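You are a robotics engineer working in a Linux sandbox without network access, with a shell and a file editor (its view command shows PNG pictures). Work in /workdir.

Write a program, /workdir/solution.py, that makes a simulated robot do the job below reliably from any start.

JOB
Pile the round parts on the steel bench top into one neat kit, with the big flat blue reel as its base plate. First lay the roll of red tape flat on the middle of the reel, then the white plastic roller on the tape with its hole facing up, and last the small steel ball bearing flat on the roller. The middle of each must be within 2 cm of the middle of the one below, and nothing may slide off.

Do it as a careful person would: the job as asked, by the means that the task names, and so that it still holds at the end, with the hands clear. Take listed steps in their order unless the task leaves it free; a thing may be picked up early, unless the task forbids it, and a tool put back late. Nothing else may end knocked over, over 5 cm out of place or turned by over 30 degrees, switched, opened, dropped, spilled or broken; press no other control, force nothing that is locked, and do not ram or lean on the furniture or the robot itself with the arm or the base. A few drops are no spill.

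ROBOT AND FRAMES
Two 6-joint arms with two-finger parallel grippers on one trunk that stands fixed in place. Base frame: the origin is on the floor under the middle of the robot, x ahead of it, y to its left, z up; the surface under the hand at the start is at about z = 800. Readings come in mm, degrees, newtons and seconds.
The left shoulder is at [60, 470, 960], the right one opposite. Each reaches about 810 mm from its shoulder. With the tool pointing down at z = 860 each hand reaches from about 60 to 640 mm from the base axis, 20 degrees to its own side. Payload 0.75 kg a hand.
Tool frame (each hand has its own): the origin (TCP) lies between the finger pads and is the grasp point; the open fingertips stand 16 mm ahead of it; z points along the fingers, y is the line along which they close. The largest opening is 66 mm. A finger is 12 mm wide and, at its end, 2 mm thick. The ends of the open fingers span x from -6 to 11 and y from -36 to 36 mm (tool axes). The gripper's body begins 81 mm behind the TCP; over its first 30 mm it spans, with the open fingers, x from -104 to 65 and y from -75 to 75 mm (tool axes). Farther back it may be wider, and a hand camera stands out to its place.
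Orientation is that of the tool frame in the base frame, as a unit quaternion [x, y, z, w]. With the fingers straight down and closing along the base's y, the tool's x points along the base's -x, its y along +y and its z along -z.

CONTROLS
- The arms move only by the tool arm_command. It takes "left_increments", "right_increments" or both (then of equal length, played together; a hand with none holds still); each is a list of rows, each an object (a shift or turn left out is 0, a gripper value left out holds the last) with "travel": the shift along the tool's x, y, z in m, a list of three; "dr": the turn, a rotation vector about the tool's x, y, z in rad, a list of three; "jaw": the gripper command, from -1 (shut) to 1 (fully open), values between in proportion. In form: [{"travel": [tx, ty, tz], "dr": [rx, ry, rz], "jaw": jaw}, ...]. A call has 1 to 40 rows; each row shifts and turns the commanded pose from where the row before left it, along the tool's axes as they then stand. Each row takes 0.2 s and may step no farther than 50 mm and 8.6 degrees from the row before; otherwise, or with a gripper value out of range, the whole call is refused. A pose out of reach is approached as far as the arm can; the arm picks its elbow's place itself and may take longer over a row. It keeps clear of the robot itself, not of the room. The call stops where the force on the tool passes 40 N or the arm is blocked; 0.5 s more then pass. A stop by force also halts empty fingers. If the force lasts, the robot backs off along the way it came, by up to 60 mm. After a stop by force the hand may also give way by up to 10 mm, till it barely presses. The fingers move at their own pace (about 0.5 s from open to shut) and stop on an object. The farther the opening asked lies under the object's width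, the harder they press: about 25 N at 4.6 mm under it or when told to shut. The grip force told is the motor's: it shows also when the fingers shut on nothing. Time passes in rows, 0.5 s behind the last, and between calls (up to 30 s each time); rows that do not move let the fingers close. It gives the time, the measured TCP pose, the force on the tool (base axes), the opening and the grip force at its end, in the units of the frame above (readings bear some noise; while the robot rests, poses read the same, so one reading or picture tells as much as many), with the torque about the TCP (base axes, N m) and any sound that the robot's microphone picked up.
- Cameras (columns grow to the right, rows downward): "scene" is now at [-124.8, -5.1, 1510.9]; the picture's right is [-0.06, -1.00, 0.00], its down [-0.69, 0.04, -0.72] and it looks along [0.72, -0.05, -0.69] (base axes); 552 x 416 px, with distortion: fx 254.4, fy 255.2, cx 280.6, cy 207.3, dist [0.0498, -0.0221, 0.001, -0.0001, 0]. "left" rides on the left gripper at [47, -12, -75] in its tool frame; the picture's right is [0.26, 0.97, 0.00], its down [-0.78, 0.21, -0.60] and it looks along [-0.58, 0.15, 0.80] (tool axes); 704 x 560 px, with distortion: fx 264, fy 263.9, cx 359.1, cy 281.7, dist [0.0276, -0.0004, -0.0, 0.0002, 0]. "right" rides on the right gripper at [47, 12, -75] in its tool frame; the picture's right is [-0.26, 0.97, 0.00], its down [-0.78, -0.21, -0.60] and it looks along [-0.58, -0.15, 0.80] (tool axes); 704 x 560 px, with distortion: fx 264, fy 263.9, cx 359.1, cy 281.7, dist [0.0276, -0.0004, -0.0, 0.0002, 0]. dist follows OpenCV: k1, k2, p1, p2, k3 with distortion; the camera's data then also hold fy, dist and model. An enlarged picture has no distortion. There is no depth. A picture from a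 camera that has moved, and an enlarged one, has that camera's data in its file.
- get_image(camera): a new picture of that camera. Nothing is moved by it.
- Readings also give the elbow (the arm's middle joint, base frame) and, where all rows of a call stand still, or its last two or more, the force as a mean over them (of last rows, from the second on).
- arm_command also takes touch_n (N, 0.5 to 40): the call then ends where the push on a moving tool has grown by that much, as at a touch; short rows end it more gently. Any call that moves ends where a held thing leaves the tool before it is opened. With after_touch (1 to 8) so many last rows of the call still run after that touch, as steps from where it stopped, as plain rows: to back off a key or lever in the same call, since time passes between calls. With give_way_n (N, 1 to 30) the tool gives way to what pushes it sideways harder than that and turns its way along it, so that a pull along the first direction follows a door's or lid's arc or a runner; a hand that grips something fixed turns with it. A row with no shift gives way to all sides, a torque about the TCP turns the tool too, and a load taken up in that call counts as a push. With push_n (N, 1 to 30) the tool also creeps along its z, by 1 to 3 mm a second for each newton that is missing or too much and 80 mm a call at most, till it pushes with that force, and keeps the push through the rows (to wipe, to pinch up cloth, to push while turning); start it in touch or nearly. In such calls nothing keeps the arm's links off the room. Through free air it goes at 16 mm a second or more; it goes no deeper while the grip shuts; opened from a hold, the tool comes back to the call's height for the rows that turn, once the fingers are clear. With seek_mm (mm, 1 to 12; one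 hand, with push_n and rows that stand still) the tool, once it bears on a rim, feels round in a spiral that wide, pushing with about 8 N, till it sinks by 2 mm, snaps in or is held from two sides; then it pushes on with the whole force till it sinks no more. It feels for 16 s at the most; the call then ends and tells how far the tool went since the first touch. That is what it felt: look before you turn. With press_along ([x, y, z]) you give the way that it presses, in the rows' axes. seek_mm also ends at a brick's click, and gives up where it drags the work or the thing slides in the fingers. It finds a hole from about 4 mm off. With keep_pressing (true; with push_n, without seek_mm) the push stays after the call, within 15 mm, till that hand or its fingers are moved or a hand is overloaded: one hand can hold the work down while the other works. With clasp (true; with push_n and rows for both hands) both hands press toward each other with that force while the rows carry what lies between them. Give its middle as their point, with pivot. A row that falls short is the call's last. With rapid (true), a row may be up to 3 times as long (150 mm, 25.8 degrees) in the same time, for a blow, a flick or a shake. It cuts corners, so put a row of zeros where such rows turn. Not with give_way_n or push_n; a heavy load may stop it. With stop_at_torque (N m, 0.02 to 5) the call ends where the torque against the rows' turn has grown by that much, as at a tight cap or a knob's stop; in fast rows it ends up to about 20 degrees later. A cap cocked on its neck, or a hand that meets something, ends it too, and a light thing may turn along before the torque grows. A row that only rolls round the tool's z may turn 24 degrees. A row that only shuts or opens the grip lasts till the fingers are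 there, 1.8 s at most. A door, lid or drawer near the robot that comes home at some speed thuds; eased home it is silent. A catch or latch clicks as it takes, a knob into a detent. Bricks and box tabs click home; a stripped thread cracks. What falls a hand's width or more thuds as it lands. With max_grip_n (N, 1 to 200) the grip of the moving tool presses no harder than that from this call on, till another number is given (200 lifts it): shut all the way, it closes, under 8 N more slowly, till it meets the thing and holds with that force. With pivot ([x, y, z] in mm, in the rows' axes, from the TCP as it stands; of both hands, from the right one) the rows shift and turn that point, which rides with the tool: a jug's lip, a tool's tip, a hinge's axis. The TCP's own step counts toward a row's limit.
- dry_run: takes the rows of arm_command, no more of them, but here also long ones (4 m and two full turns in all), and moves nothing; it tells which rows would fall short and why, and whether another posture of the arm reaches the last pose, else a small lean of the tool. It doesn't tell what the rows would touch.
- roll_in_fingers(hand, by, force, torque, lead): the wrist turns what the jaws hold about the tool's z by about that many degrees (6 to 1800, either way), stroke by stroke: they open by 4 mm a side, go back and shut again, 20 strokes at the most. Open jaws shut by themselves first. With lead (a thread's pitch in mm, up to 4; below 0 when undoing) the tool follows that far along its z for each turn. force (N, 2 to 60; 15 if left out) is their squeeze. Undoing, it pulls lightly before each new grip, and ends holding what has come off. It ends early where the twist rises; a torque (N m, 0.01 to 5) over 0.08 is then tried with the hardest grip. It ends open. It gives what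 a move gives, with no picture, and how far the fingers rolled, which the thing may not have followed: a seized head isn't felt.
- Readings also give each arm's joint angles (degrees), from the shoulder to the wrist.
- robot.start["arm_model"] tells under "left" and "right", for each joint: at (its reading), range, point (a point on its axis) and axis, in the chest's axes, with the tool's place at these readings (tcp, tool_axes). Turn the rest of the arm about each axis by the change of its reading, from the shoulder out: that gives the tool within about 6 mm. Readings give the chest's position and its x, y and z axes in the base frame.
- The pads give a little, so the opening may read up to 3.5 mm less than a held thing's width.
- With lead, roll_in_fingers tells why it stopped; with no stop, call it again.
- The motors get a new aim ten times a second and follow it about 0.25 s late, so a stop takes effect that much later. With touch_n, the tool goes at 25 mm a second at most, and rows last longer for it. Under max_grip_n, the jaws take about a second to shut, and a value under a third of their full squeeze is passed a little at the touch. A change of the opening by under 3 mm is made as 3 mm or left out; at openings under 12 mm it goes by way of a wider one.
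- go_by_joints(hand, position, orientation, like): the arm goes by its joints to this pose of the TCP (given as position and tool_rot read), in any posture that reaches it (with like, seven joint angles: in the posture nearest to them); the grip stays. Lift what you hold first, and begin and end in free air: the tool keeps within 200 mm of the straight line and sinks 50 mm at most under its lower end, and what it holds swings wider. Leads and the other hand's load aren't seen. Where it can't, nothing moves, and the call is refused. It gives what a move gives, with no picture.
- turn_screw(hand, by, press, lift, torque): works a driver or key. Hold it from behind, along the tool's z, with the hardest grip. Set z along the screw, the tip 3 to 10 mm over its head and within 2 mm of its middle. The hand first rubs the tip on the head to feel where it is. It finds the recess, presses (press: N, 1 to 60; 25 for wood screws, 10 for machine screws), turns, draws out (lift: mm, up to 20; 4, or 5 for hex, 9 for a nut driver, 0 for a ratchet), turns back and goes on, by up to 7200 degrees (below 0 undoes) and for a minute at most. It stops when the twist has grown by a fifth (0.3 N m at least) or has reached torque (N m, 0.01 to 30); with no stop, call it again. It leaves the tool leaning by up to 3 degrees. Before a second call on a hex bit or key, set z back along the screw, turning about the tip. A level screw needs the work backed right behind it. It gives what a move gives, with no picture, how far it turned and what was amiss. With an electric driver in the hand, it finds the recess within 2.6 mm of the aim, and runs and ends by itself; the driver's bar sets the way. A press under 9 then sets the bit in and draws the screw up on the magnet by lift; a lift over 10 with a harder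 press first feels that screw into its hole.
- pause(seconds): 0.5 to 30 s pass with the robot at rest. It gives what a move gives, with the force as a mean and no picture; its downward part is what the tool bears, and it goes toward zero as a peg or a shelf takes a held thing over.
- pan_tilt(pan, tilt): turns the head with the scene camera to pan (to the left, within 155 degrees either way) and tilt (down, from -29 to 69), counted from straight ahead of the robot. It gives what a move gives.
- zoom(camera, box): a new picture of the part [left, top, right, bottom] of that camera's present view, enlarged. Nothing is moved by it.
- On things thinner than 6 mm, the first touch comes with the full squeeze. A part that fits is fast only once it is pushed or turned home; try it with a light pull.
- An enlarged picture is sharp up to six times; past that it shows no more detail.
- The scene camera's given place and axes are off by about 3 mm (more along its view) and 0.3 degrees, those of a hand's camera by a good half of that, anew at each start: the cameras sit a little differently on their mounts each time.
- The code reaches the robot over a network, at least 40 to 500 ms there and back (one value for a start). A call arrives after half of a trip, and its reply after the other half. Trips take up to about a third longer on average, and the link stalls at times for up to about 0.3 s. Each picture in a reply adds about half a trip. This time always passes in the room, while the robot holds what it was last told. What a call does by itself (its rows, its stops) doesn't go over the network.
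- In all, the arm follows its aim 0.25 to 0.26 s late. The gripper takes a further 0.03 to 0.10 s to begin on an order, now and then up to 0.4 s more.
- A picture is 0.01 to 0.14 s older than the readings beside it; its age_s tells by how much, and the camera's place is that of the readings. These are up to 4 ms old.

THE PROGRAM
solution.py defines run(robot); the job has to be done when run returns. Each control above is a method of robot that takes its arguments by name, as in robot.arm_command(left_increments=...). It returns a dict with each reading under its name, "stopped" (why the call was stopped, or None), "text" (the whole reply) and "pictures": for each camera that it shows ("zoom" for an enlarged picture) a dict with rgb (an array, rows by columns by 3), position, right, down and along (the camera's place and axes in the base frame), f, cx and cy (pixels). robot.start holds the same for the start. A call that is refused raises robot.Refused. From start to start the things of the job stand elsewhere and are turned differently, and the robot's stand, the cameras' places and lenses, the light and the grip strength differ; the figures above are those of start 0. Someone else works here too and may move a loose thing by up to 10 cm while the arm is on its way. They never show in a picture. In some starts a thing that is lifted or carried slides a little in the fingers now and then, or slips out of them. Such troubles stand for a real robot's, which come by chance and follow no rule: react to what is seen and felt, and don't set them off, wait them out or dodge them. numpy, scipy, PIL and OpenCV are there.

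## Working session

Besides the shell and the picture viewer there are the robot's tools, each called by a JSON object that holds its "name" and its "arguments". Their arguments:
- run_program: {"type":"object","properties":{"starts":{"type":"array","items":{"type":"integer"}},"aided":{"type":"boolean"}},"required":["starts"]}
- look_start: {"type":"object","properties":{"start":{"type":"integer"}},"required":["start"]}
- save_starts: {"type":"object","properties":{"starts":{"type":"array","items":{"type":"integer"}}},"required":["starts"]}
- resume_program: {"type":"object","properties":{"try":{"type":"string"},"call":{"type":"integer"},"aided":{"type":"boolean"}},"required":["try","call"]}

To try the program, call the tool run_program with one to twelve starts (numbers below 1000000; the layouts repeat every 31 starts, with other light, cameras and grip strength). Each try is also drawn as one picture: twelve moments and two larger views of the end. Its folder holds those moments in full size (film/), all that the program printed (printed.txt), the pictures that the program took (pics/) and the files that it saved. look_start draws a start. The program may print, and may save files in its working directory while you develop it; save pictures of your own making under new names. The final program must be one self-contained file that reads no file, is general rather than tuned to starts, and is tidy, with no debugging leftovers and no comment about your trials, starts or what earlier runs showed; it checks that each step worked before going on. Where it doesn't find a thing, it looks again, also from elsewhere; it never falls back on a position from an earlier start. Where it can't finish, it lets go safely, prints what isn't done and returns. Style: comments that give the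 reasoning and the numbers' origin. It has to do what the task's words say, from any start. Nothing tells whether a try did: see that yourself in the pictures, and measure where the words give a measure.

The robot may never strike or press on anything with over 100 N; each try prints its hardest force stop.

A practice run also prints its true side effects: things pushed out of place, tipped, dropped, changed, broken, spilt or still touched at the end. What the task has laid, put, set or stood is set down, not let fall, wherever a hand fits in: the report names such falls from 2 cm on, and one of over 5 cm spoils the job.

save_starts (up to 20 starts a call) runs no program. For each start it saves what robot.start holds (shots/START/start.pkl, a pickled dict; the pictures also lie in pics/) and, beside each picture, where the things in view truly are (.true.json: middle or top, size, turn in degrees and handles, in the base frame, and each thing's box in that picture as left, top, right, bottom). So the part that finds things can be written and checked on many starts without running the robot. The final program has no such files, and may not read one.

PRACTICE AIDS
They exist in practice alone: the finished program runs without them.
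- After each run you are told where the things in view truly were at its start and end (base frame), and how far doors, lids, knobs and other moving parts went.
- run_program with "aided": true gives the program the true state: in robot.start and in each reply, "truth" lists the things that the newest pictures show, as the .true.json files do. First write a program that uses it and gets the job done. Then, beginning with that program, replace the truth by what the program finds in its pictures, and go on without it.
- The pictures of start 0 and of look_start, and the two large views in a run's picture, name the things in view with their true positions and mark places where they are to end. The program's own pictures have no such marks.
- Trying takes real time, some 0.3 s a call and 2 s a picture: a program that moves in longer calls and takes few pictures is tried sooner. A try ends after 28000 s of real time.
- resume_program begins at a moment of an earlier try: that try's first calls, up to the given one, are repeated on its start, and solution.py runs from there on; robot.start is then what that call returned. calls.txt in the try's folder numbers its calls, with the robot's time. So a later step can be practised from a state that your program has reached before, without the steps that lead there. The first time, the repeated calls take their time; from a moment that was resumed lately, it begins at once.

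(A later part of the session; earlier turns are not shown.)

View /workdir/runs/013_start25/film.png

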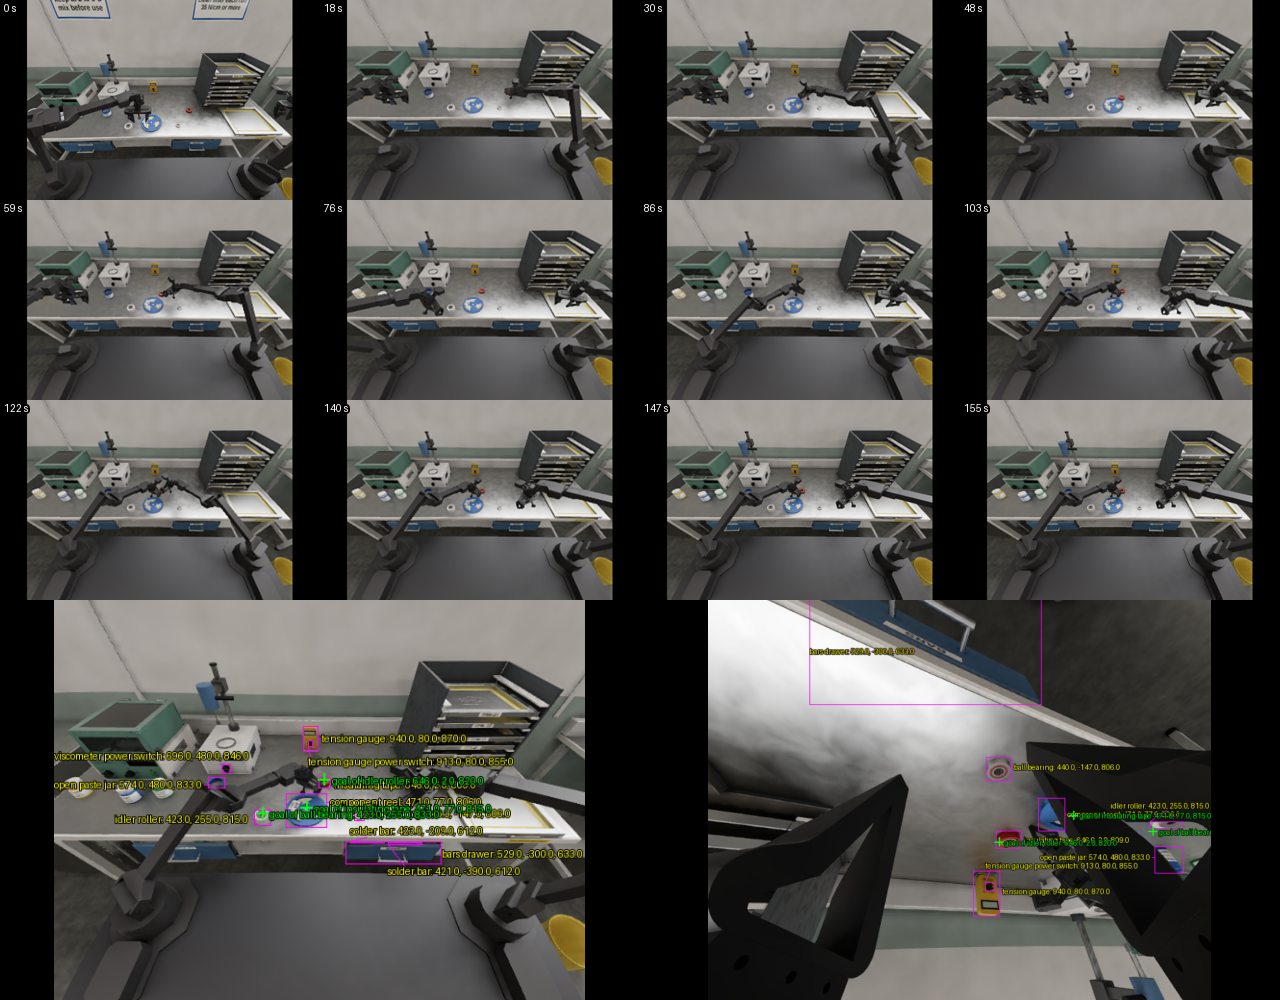

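```bash
cd /workdir/dev; cat p1_vision.py
```

```text
"""Pile tape, roller and bearing on the reel.

The head camera surveys the bench and tells what is to be done next. The arm's readings are
millimetres and degrees off, while the gripper is only 4 mm wider than the tape, so every
grasp and set-down is steered by the hand's own camera: the parts are cylinders of known
size, and one picture of their rims gives their place and the hand's true lean.
Lengths are in mm, in the base frame unless a name says otherwise.
"""
from collections import namedtuple

import cv2
import numpy as np
from scipy.spatial.transform import Rotation

BENCH = 800.0  # height of the bench top, from the robot's description
UP = np.array([0.0, 0.0, 1.0])


class Trouble(Exception):
    """A step did not work: the hands withdraw and the bench is surveyed anew."""


def unit(v):
    return v / (np.linalg.norm(v, axis=-1, keepdims=True) + 1e-12)


def turn(rotvec):
    return Rotation.from_rotvec(rotvec).as_matrix()


def rotvec_of(matrix):
    return Rotation.from_matrix(matrix).as_rotvec()


def degrees_of(matrix):
    return np.degrees(np.linalg.norm(rotvec_of(matrix)))


def turn_between(a, b):
    """The smallest rotation that takes the unit vector a to b."""
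    axis = np.cross(a, b)
    sine = np.linalg.norm(axis)
    return turn(axis / (sine + 1e-12) * np.arctan2(sine, a @ b))


def apart(a, b):
    """Horizontal distance."""
    return np.linalg.norm((a - b)[..., :2], axis=-1)


def slope(axis):
    """Degrees between an axis and the vertical."""
    return np.degrees(np.arccos(np.clip(axis[2], -1, 1)))


# ---------------------------------------------------------------------------- the parts

# A circular edge of a part. It lies `far` below the top face on the side away from the camera
# and `near` below it on the camera's side (a silhouette changes to the bottom rim there; None:
# not usable). Going outward, the picture's `plane` rises (sign 1), falls (-1) or does either (0).
Rim = namedtuple('Rim', 'radius far near plane sign')
# The range of `plane` on a circle of the top face, as a share of the brightness there.
Tint = namedtuple('Tint', 'radius plane low high')
# tip_gap: the fingertips stay this far above the part's underside, and so pinch it about at
# its middle. pinch: the part's axis crosses the pads this far ahead of the TCP.
Part = namedtuple('Part', 'name radius height rims tints tip_gap pinch')
# The middle of a part's top face, and the direction in which that face looks.
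Seen = namedtuple('Seen', 'top axis')

# All sizes were measured in enlarged pictures; each part's most telling rim comes first.
REEL = Part('reel', 88.7, 12.0,
            (Rim(88.7, 0, 12, 'blue', -1), Rim(6.5, 1, 0, 'blue', 1)),
            (Tint(81, 'blue', 0.15, 9),), None, None)
# From close by only a part of the reel's edge shows, so there it is known by the hole in its hub.
HUB = REEL._replace(radius=6.5, rims=REEL.rims[::-1], tints=(Tint(12, 'blue', 0.1, 9),))
TAPE = Part('tape', 31.0, 19.0,
            (Rim(20.4, 0, 0, 'red', 1), Rim(17.25, 0, 0, 'light', 1), Rim(30.9, 0, 19, 'red', -1)),
            (Tint(26, 'red', 0.3, 9),), 4.0, 8.0)
ROLLER = Part('roller', 29.8, 30.0,
              (Rim(7.65, -3.9, -3.9, 'light', 1), Rim(19.75, -3.9, None, 'light', 0),
               Rim(29.8, 0, 0, 'light', 0), Rim(29.8, None, 30, 'light', 0)),
              (Tint(12.8, 'red', -0.07, 0.07), Tint(12.8, 'blue', -0.12, 0.12)), 9.0, 6.0)
BEARING = Part('bearing', 20.0, 12.0,
               (Rim(7.6, 0, 0, 'light', 1), Rim(14.7, 0, 0, 'red', -1), Rim(11.0, 0, 0, 'red', 1),
                Rim(19.9, 0, 12, 'light', 0)),
               (Tint(12.8, 'red', 0.06, 9), Tint(17.5, 'red', -9, 0.12)), 4.0, 11.0)
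KIT = (REEL, TAPE, ROLLER, BEARING)

ANGLES = np.linspace(0, 2 * np.pi, 72, endpoint=False)
CIRCLE = np.stack([np.cos(ANGLES), np.sin(ANGLES), 0 * ANGLES], 1)


# ---------------------------------------------------------------------------- pictures

class View:
    """A picture, split into brightness, redness and blueness, with its camera."""

    def __init__(self, picture):
        self.origin = np.array(picture['position'], float)
        self.axes = turn(rotvec_of(np.array([picture[k] for k in ('right', 'down', 'along')])))
        self.focal = np.array([picture['f'], picture.get('fy', picture['f'])])
        self.centre = np.array([picture['cx'], picture['cy']])
        self.distortion = picture.get('dist', np.zeros(5))
        rgb = cv2.GaussianBlur(np.asarray(picture['rgb'], np.float32), (0, 0), 0.8)
        self.size = np.array(rgb.shape[1::-1])
        # Most of what is neither dark, burnt out nor strongly coloured is the grey bench,
        # so its median colour is the camera's cast.
        some = rgb[::4, ::4].reshape(-1, 3)
        low, high = some.min(1), some.max(1)
        grey = some[(low > 0.72 * high) & (low > 50) & (high < 245)]
        if len(grey) > 100:
            rgb /= np.median(grey / grey.mean(1, keepdims=True), 0)
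        r, g, b = cv2.split(rgb)
        self.planes = {'light': (r + g + b) / 3, 'red': r - g, 'blue': b - r}

    def project(self, points):
        q = (points - self.origin) @ self.axes.T
        depth = np.maximum(q[..., 2], 1.0)
        x, y = np.clip(q[..., 0] / depth, -2, 2), np.clip(q[..., 1] / depth, -2, 2)
        k1, k2, p1, p2, k3 = self.distortion
        rr = x * x + y * y
        gain = 1 + rr * (k1 + rr * (k2 + rr * k3))
        xy = np.stack([x * gain + 2 * p1 * x * y + p2 * (rr + 2 * x * x),
                       y * gain + 2 * p2 * x * y + p1 * (rr + 2 * y * y)], -1)
        return xy * self.focal + self.centre

    def shows(self, pixels):
        return np.all((pixels >= 1) & (pixels <= self.size - 2), -1)

    def sample(self, plane, pixels):
        return cv2.remap(self.planes[plane], pixels.astype(np.float32), None, cv2.INTER_LINEAR,
                         borderMode=cv2.BORDER_REPLICATE)

    def at_height(self, point, z):
        """Where the line of sight through a point has the height z."""
        ray = point - self.origin
        return self.origin + ray * (z - self.origin[2]) / ray[2]


def find_edges(view, points, along, outward, plane, sign, reach):
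    """Look across an outline, `reach` pixels to each side, for the edge that belongs to it.

    Gives the outline's normals in the picture, the edges' offsets along them and their weights.
    """
    pixels = view.project(points)
    normal = unit(view.project(points + 0.2 * along) - pixels)[:, ::-1] * [1, -1]
    normal *= np.where(np.sum(normal * (view.project(points + 0.2 * outward) - pixels), 1) < 0, -1, 1)[:, None]
    steps = np.arange(-np.ceil(reach) - 1.5, np.ceil(reach) + 1.6, 0.5)
    lines = pixels[:, None] + steps[:, None] * normal[:, None]
    profile = view.sample(plane, lines)
    change = (profile[:, 4:] - profile[:, :-4]) / (view.sample('light', lines).max(1, keepdims=True) + 20)
    change = change * sign if sign else abs(change)
    before, here, after, at = change[:, :-2], change[:, 1:-1], change[:, 2:], steps[3:-3]
    peaks = here * ((here >= before) & (here > after))
    best = np.arange(len(points)), np.argmax(peaks * np.exp(-0.5 * (at / reach) ** 2), 1)
    curve = np.minimum(before[best] - 2 * here[best] + after[best], -1e-9)
    offset = at[best[1]] + np.clip(0.25 * (before[best] - after[best]) / curve, -0.5, 0.5)
    # Grain makes changes of up to about 2 % of the brightness; from 10 % on an edge is sure.
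    weight = np.minimum(peaks[best] / 0.1, 1) * (peaks[best] > 0.025) * view.shows(pixels)
    return normal, offset, weight


def edge_step(view, points, moves, edges, spread, drift, reach):
    """One robust least-squares step that brings an outline onto its edges.

    moves: how the points shift per unit of each unknown; spread: how far each unknown may be
    from its first guess; drift: how far it is by now. Gives the step and the misses in pixels.
    """
    normal, offset, weight = edges
    pixels = view.project(points)
    gain = np.stack([np.sum((view.project(points + 0.1 * m) - pixels) * normal, 1) / 0.1 for m in moves], 1)
    prior = 1 / np.asarray(spread, float) ** 2
    step = np.zeros(len(moves))
    for width in (reach / 2, reach / 3, reach / 4):
        trust = weight / (1 + ((offset - gain @ step) / max(width, 0.6)) ** 2) ** 2
        step = np.linalg.solve((gain.T * trust) @ gain + np.diag(prior), gain.T @ (trust * offset) - prior * drift)
    return step, np.where(weight > 0, abs(offset - gain @ step), np.inf)


def fit(view, rims, guess, spread, reaches=(6, 4, 3, 2, 1.5, 1, 1)):
    """Fit a part's rims to a picture; spread is (mm sideways, mm in height, degrees of tilt).

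    Gives the pose and, for each rim, the share of it in the picture that lies on an edge.
    """
    top, axis = guess
    for reach in reaches:
        frame = turn_between(UP, axis)
        per_mm = view.focal[0] / np.linalg.norm(top - view.origin)
        pixels = max(2.5, reach * per_mm)
        out, spokes, usable, edges = CIRCLE @ frame.T, [], [], []
        for rim in rims:
            facing = out @ (view.origin - top) > rim.radius
            usable.append(np.where(facing, rim.near is not None, rim.far is not None))
            spokes.append(rim.radius * out - np.where(facing, rim.near or 0, rim.far or 0)[:, None] * axis)
            edges.append(find_edges(view, top + spokes[-1], np.cross(axis, out), out, rim.plane, rim.sign, pixels))
        normal, offset, weight = (np.concatenate(e) for e in zip(*edges))
        every, sideways = np.vstack(spokes), frame.T[:2]
        moves = [*np.eye(3), *(np.cross(s, every) * np.radians(1) for s in sideways)]
        drift = np.r_[top - guess.top, np.degrees(sideways @ np.cross(guess.axis, axis))]
        step, miss = edge_step(view, top + every, moves, (normal, offset, weight * np.concatenate(usable)),
                               np.repeat(spread, (2, 1, 2)), drift, pixels)
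        top, axis = top + step[:3], turn(np.radians(step[3:]) @ sideways) @ axis
    hits = np.sum(miss.reshape(len(rims), -1) < max(1.0, 0.35 * per_mm), 1)
    shown = np.sum(view.shows(view.project(top + np.array(spokes))) & usable, 1)
    return Seen(top, axis), hits / np.maximum(shown, np.sum(usable, 1) / 2 + 1)


def ring_search(view, part, around, span):
    """Places in the plane of `around`, within span, whose edges run like the part's top face."""
    cell = 3.0 if part is REEL else 1.0
    counts = ((np.broadcast_to(span, 2) + part.radius) / cell).astype(int) + 4
    x, y = np.meshgrid(*(np.arange(-n, n + 1) * cell for n in counts), indexing='ij')
    grid = around.top + np.stack([x, y, 0 * x], -1) @ turn_between(UP, around.axis).T
    pixels = view.project(grid - part.rims[0].far * around.axis)
    grain = 0.025 * (cv2.dilate(view.sample('light', pixels), np.ones((5, 5))) + 20)
    rims = [rim for rim in part.rims if rim.sign and rim.radius <= part.radius]
    score = np.zeros(x.shape, np.float32)
    for rim in rims:
        # Gradients are scaled to unit length, so a whole faint ring beats a piece of a strong one.
        gx, gy = np.gradient(cv2.GaussianBlur(view.sample(rim.plane, pixels), (0, 0), 0.9))
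        scale = (view.shows(pixels) / np.sqrt(gx * gx + gy * gy + grain * grain)).astype(np.float32)
        n = int(rim.radius / cell) + 3
        kx, ky = np.mgrid[-n:n + 1, -n:n + 1]
        rho = np.hypot(kx, ky) + 1e-6
        ring = np.exp(-0.5 * ((rho - rim.radius / cell) / 0.7) ** 2)
        ring *= rim.sign * rim.radius / (sum(r.radius for r in rims) * ring.sum() * rho)
        score += cv2.filter2D(gx * scale, -1, ring * kx) + cv2.filter2D(gy * scale, -1, ring * ky)
    peaks = (score == cv2.dilate(score, np.ones((11, 11)))) & np.all(abs(np.dstack([x, y])) <= span, -1)
    return [(score[peaks][i], Seen(grid[peaks][i], around.axis)) for i in np.argsort(-score[peaks])[:5]]


def has_colours(view, part, seen):
    def on_circle(plane, radius):
        middle = seen.top - part.rims[0].far * seen.axis
        pixels = view.project(middle + radius * CIRCLE @ turn_between(UP, seen.axis).T)
        return view.sample(plane, pixels[None])[0][view.shows(pixels)]

    for tint in part.tints:
        share = on_circle(tint.plane, tint.radius) / (on_circle('light', tint.radius) + 10)
        if np.sum((tint.low < share) & (share < tint.high)) <= 0.35 * len(share):
            return False
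    # The roller's hole is dark.
    return part is not ROLLER or np.median(on_circle('light', 4)) < 0.6 * np.median(on_circle('light', 12))


def recognise(view, part, guesses, spread, least):
    """The best fit from these guesses with the part's colours and at least that share of its rims, or None."""
    best = None
    for guess in guesses:
        seen, shares = fit(view, part.rims, guess, spread)
        # The reel's hub may be covered, and windows and a label break up its edge.
        share = shares[0] + 0.2 if part is REEL else min(shares[0], shares.mean())
        if share > least and has_colours(view, part, seen):
            best, least = seen, share
    return best


def track(view, part, guesses, spread):
    """The best fit of a part that is known to be there, or None.

    From close by its top face is seen almost edge-on and in glare, so its outline has to do.
    """
    seen, shares = max((fit(view, part.rims, guess, spread) for guess in guesses), key=lambda f: f[1].mean())
    return seen if shares.mean() > 0.6 else None


def candidates(view, part, planes, span):
    """Guesses for a part that lies anywhere within span in one of these planes."""
    found = sorted((f for plane in planes for f in ring_search(view, part, plane, span)), key=lambda f: -f[0])
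    return [guess for _, guess in found[:10]]


def stitch(tiles):
    """Join enlarged pictures that lie side by side; they share the camera's place and axes."""
    first, last = tiles[0], tiles[-1]
    height, width = first['rgb'].shape[:2]
    total = int((width - 2 - last['cx']) * first['f'] / last['f'] + first['cx'])
    rgb = np.zeros((height - 2, total, 3), np.float32)
    for tile in tiles:
        k = first['f'] / tile['f']
        shift = np.array([[k, 0, first['cx'] - k * tile['cx']], [0, k, first['cy'] - k * tile['cy']]])
        warped = cv2.warpAffine(tile['rgb'].astype(np.float32), shift, (total, height - 2),
                                flags=cv2.INTER_CUBIC, borderMode=cv2.BORDER_REPLICATE)
        # A slow blend, lest a seam be taken for the edge of a thing.
        share = 1 if tile is first else np.clip((np.arange(total) - shift[0, 2]) / 16, 0, 1)[:, None]
        rgb += share * (warped - rgb)
    return View({**first, 'rgb': rgb})
```

```bash
cd /workdir/dev; cat p2_arm.py
```

```text
# ---------------------------------------------------------------------------- the arms

UPPER_ARM, FOREARM, HAND = 306.0, 300.0, 200.0  # link lengths, from the arm model
POINTING_DOWN = np.diag([-1.0, 1.0, -1.0])
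FULL_OPENING = 66.0
TRAVEL_HEIGHT = BENCH + 140  # an empty hand passes over the jars (66) and the full kit (76)

# Edges of the right hand's open fingertips in the tool frame, as its camera sees them (the left
# hand's are mirrored): y, from (x, z), to (x, z), and the way out of the finger (x, z).
FINGER_EDGES = ((-33, (-1.96, 14.5), (-8.11, -14.5), (-1, 0)), (33, (-2.3, 12.5), (-4.73, -14.5), (-1, 0)),
                (-33, (0.11, 16.3), (6.61, 16.3), (0, 1)), (33, (1.11, 16.9), (7.11, 16.7), (0, 1)),
                (-36, (8.5, 14.5), (17.31, -14.5), (1, 0)), (36, (9.21, 12.5), (18.46, -14.5), (1, 0)))


def swing(azimuth, pitch=0.0):
    return turn([0, 0, azimuth]) @ turn([0, -pitch, 0])


class Arm:
    """One arm. A pose is (position, rotation matrix) of the TCP.

    `read` is the pose that the motors tell; `pose` is corrected by what the hand's camera saw.
    """

    def __init__(self, robot, side):
        self.robot, self.side = robot, side
        self.outward = 1 if side == 'left' else -1
        self.shoulder = np.array([60.0, 470.0 * self.outward, 960.0])
        self.note(robot.start)
        self.command = self.read
        self.bias = np.zeros(5)  # of each joint's friction band, see friction()
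        self.lean = np.eye(3)  # of the true tool against the read one, in the tool frame
        self.rise = 0.0  # of the true TCP over the read one
        self.camera_shift = np.zeros(3)  # of the true camera from the given one, in the tool frame
        self.failures = []  # (part, place, attitude) of each grasp or set-down that did not work

    def note(self, reply):
        self.read = (np.array(reply[self.side + '_position'], float),
                     Rotation.from_quat(reply[self.side + '_tool_rot']).as_matrix())
        self.width = reply[self.side + '_grip_width']

    @property
    def pose(self):
        return self.read[0] + self.rise * UP, self.read[1] @ self.lean

    def failed_at(self, part, place):
        return [attitude for what, where, attitude in self.failures if what is part and apart(where, place) < 25]

    # -- geometry

    def azimuth(self, point):
        return np.arctan2(point[1] - self.shoulder[1], point[0] - self.shoulder[0])

    def attitude(self, point, tilt, yaw=0.0):
        """Fingers tilted forward from straight down, and turned by yaw out of the arm's plane."""
        return swing(self.azimuth(point) + np.radians(yaw), np.radians(tilt)) @ POINTING_DOWN

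    def stretch(self, pose):
        """Distance from the shoulder to the wrist."""
        return np.linalg.norm(pose[0] - HAND * pose[1][:, 2] - self.shoulder)

    def skeleton(self, pose):
        """Angles, pivots and axes of the waist, shoulder, elbow, forearm roll and wrist."""
        tool = pose[1][:, 2]
        wrist = pose[0] - HAND * tool
        azimuth, out, up = self.azimuth(wrist), apart(wrist, self.shoulder), wrist[2] - self.shoulder[2]
        cosine = (out ** 2 + up ** 2 - UPPER_ARM ** 2 - FOREARM ** 2) / (2 * UPPER_ARM * FOREARM)
        bend = np.arccos(np.clip(cosine, -1, 1))
        rise = np.arctan2(up, out) + np.arctan2(FOREARM * np.sin(bend), UPPER_ARM + FOREARM * np.cos(bend))
        forearm, left, over = swing(azimuth, rise - bend).T
        angles = np.array([azimuth, rise, -bend, np.arctan2(tool @ left, -tool @ over), -np.arccos(np.clip(tool @ forearm, -1, 1))])
        return (angles, (self.shoulder, self.shoulder, wrist - FOREARM * forearm, wrist, wrist),
                (UP, -left, -left, forearm, unit(np.cross(tool, forearm))))

    def joints(self, pose):
        return self.skeleton(pose)[0]

    def wrist_bend(self, pose):
        """Degrees by which the hand points below the forearm.

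        Near 0 the forearm has to spin for every small turn of the hand, and the arm falls behind.
        """
        roll, bend = self.joints(pose)[3:]
        return -np.degrees(bend) * np.cos(roll)

    def led(self, pose, lead):
        """The pose that these joint angles more would give."""
        position, rotation = pose
        for angle, pivot, axis in reversed(list(zip(lead, *self.skeleton(pose)[1:]))):
            spin = turn(angle * axis)
            position, rotation = pivot + spin @ (position - pivot), spin @ rotation
        return position, rotation

    def arc(self, start, goal, step):
        """Poses on an arc round the shoulder, eased in and out."""
        (p0, r0), (p1, r1) = start, goal
        a0, a1 = self.azimuth(p0), self.azimuth(p1)
        l0, l1 = (p0 - self.shoulder) @ swing(a0), (p1 - self.shoulder) @ swing(a1)
        spin = rotvec_of(r0.T @ swing(a0 - a1) @ r1)
        degrees = np.degrees(np.linalg.norm(spin) + abs(a1 - a0))
        count = int(max(np.linalg.norm(p1 - p0) / step, degrees / 4.5)) + 2
        return [(self.shoulder + swing(a0 + s * (a1 - a0)) @ (l0 + s * (l1 - l0)),
                 swing(s * (a1 - a0)) @ r0 @ turn(s * spin))
                for s in 0.5 - 0.5 * np.cos(np.linspace(0, np.pi, count + 1)[1:])]

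    def path(self, goal, step):
        """Read poses from here to a true one."""
        lean = rotvec_of(self.lean)
        lean[0] *= np.clip(self.wrist_bend(goal) / 10 - 0.8, 0, 1)  # too much to ask of a nearly straight wrist
        return self.arc(self.read, (goal[0] - self.rise * UP, goal[1] @ turn(-lean)), step)

    # -- moving

    def friction(self, pose):
        """Middle and half width of the band in which a joint's command may lie without moving it.

        Measured by moving to and fro at four reaches. Left alone, the shoulder's band would let
        the hand sag by up to 27 mm. The widths are taken a tenth short, so as not to overshoot.
        """
        reach = apart(pose[0], self.shoulder) / 1000
        return (np.radians([0, 3.24 * reach - 0.8, 0, 0, 0.18]) + self.bias,
                0.9 * np.radians([0.14, 0.3 + 1.59 * reach, 0.5, 0.3, 0.24]))

    def send(self, commands):
        """Step the commanded pose through these poses."""
        rows = []
        for position, rotation in commands:
            p0, r0 = self.command
            spin = rotvec_of(r0.T @ rotation)
            # A row may hold 50 mm and 8.6 degrees.
            count = int(max(np.linalg.norm(position - p0) / 48, np.degrees(np.linalg.norm(spin)) / 8.3)) + 1
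            rows += [{'travel': ((position - p0) @ r0 @ turn(spin * i / count) / count / 1000).tolist(),
                      'dr': (spin / count).tolist()} for i in range(count)]
            self.command = position, rotation
        for first in range(0, len(rows), 40):
            self.play(rows[first:first + 40])

    def play(self, rows):
        self.check(self.robot.arm_command(**{self.side + '_increments': rows}))

    def check(self, reply):
        self.note(reply)
        if reply['stopped'] or 'commanded pose is now' in reply['text']:
            self.command = self.read
            raise Trouble(f'the {self.side} arm {reply["stopped"] or "fell short"}')

    def follow(self, poses):
        """Move through read poses, each joint's command leading it by its friction."""
        first = q = self.joints(self.read)
        lead, way, commands = self.joints(self.command) - q, np.zeros(5), []
        least = np.radians([0.04, 0.06, 0.12, 0.3, 0.12])  # about 0.5 mm at the TCP
        for pose in poses:
            centre, half = self.friction(pose)
            change = self.joints(pose) - q
            moving = abs(change) > least
            q, way = q + moving * change, np.where(moving, np.sign(change), way)
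            lead = np.where(moving, centre + way * half, np.clip(lead, centre - half, centre + half))
            commands.append(self.led(pose, lead))
        self.send(commands)
        if np.linalg.norm(self.read[0] - poses[-1][0]) > 30:
            raise Trouble(f'the {self.side} arm did not get there')
        if apart(self.read[0], self.shoulder) > 305 or self.read[0][2] < TRAVEL_HEIGHT:
            # A joint that has moved its way ends on the edge of its band, any other somewhere within it.
            last = self.joints(self.read)
            lag = self.joints(self.command) - last - centre
            moved = way * (last - first) > 2 * least
            self.bias += np.where(moved, 0.6 * (lag - way * half), lag - np.clip(lag, -half / 0.9, half / 0.9))

    def go(self, position, rotation, step=22.0):
        self.follow(self.path((position, rotation), step))

    def jaw(self, opening):
        self.play([{'jaw': min(2 * opening / FULL_OPENING - 1, 1)}])

    @property
    def home(self):
        """Drawn in beside the bench's middle, out of the head camera's sight."""
        position = self.shoulder + [270, 40 * self.outward, 40]
        return position, self.attitude(position, 15)

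    def inner(self, point):
        """Toward a point, but as near the shoulder as at home, where a swing meets nothing tall."""
        position = self.shoulder + swing(self.azimuth(point)) @ [300, 0, 0]
        return position, self.attitude(position, 15)

    def reach_out(self, position, rotation):
        self.go(*self.inner(position), step=30)
        self.go(np.r_[position[:2], max(position[2], TRAVEL_HEIGHT)], rotation, step=30)
        self.go(position, rotation, step=14)

    def withdraw(self):
        position, rotation = self.pose
        if position[2] < TRAVEL_HEIGHT - 20:
            self.go(position - 8 * heading(rotation) + 40 * UP, rotation, step=9)
            self.go(np.r_[self.pose[0][:2], max(self.pose[0][2], TRAVEL_HEIGHT)], rotation)
        self.jaw(FULL_OPENING)
        if apart(position, self.shoulder) > 320:
            self.go(*self.inner(position), step=30)
        self.go_home()

    def go_home(self):
        """This also sets the commanded pose, which the readings do not tell."""
        position, rotation = self.home
        try:
            reply = self.robot.go_by_joints(hand=self.side, position=position.tolist(),
                                            orientation=Rotation.from_matrix(rotation).as_quat().tolist(),
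                                            like=self.robot.start[self.side + '_joint angles'])
        except self.robot.Refused as refusal:
            raise Trouble(f'the {self.side} arm finds no way home') from refusal
        self.command = position, rotation
        self.check(reply)

    # -- seeing

    def view(self):
        """A picture of the hand's camera, placed by the corrected pose."""
        view = View(self.robot.get_image(camera=self.side)['pictures'][self.side])
        position, rotation = self.pose
        view.origin = position + rotation @ ((view.origin - self.read[0]) @ self.read[1] + self.camera_shift)
        view.axes = view.axes @ self.read[1] @ rotation.T
        if self.width > 65:
            self.align_camera(view)
        return view

    def align_camera(self, view):
        """The camera sits about 2 mm off its given place; the open fingers' outline tells how."""
        position, rotation = self.pose
        points, along, outward = [], [], []
        for y, start, end, out in FINGER_EDGES:
            line = np.insert(np.linspace(start, end, 12), 1, -self.outward * y, 1) @ rotation.T
            points.append(position + line)
            along.append(np.tile(unit(line[-1] - line[0]), (12, 1)))
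            outward.append(np.tile(rotation @ np.insert(out, 1, 0), (12, 1)))
        points, along, outward = np.vstack(points), np.vstack(along), np.vstack(outward)
        shift = np.zeros(3)
        for reach in (9, 6, 4, 3, 2, 2):
            shifted = points - rotation @ shift
            edges = find_edges(view, shifted, along, outward, 'light', 1, reach)
            step, miss = edge_step(view, shifted, -rotation.T, edges, (2, 2, 2), self.camera_shift + shift, reach)
            shift += step
        if np.mean(miss < 1) > 0.7:
            self.camera_shift += shift
            view.origin += rotation @ shift

    def locate(self, view, part, known, span):
        """Find a part within span of where it is known to be; gives its place as this arm has to aim at it.

        The height and slope of its top face are known, which tells the hand's true height and lean.
        """
        if span > 10:
            planes = [Seen(known.top + dz * UP, known.axis) for dz in (0, -10, 10)]
            part = HUB if part is REEL else part
            # The fingers hide up to a third of the rims.
            seen = recognise(view, part, candidates(view, part, planes, span), (15, 10, 4), 0.58)
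        else:
            seen = track(view, part, [known], (15, 10, 4))
        if seen is None:
            return None
        position, rotation = self.pose
        fix = turn_between(seen.axis, known.axis)
        found = position + fix @ (seen.top - position)
        # Twice what the readings can be off in lean and height: beyond that it is something else.
        if degrees_of(fix) > 12 or abs(found[2] - known.top[2]) > 24:
            return None
        if span <= 10 and np.linalg.norm(found - known.top) > span:
            return None
        self.lean = self.read[1].T @ fix @ rotation
        self.rise += known.top[2] - found[2]
        return Seen(np.r_[found[:2], known.top[2]], known.axis)


def heading(rotation):
    """The level direction, square to the jaws' line, in which a hand points."""
    return unit(np.cross(rotation[:, 1], UP))
```

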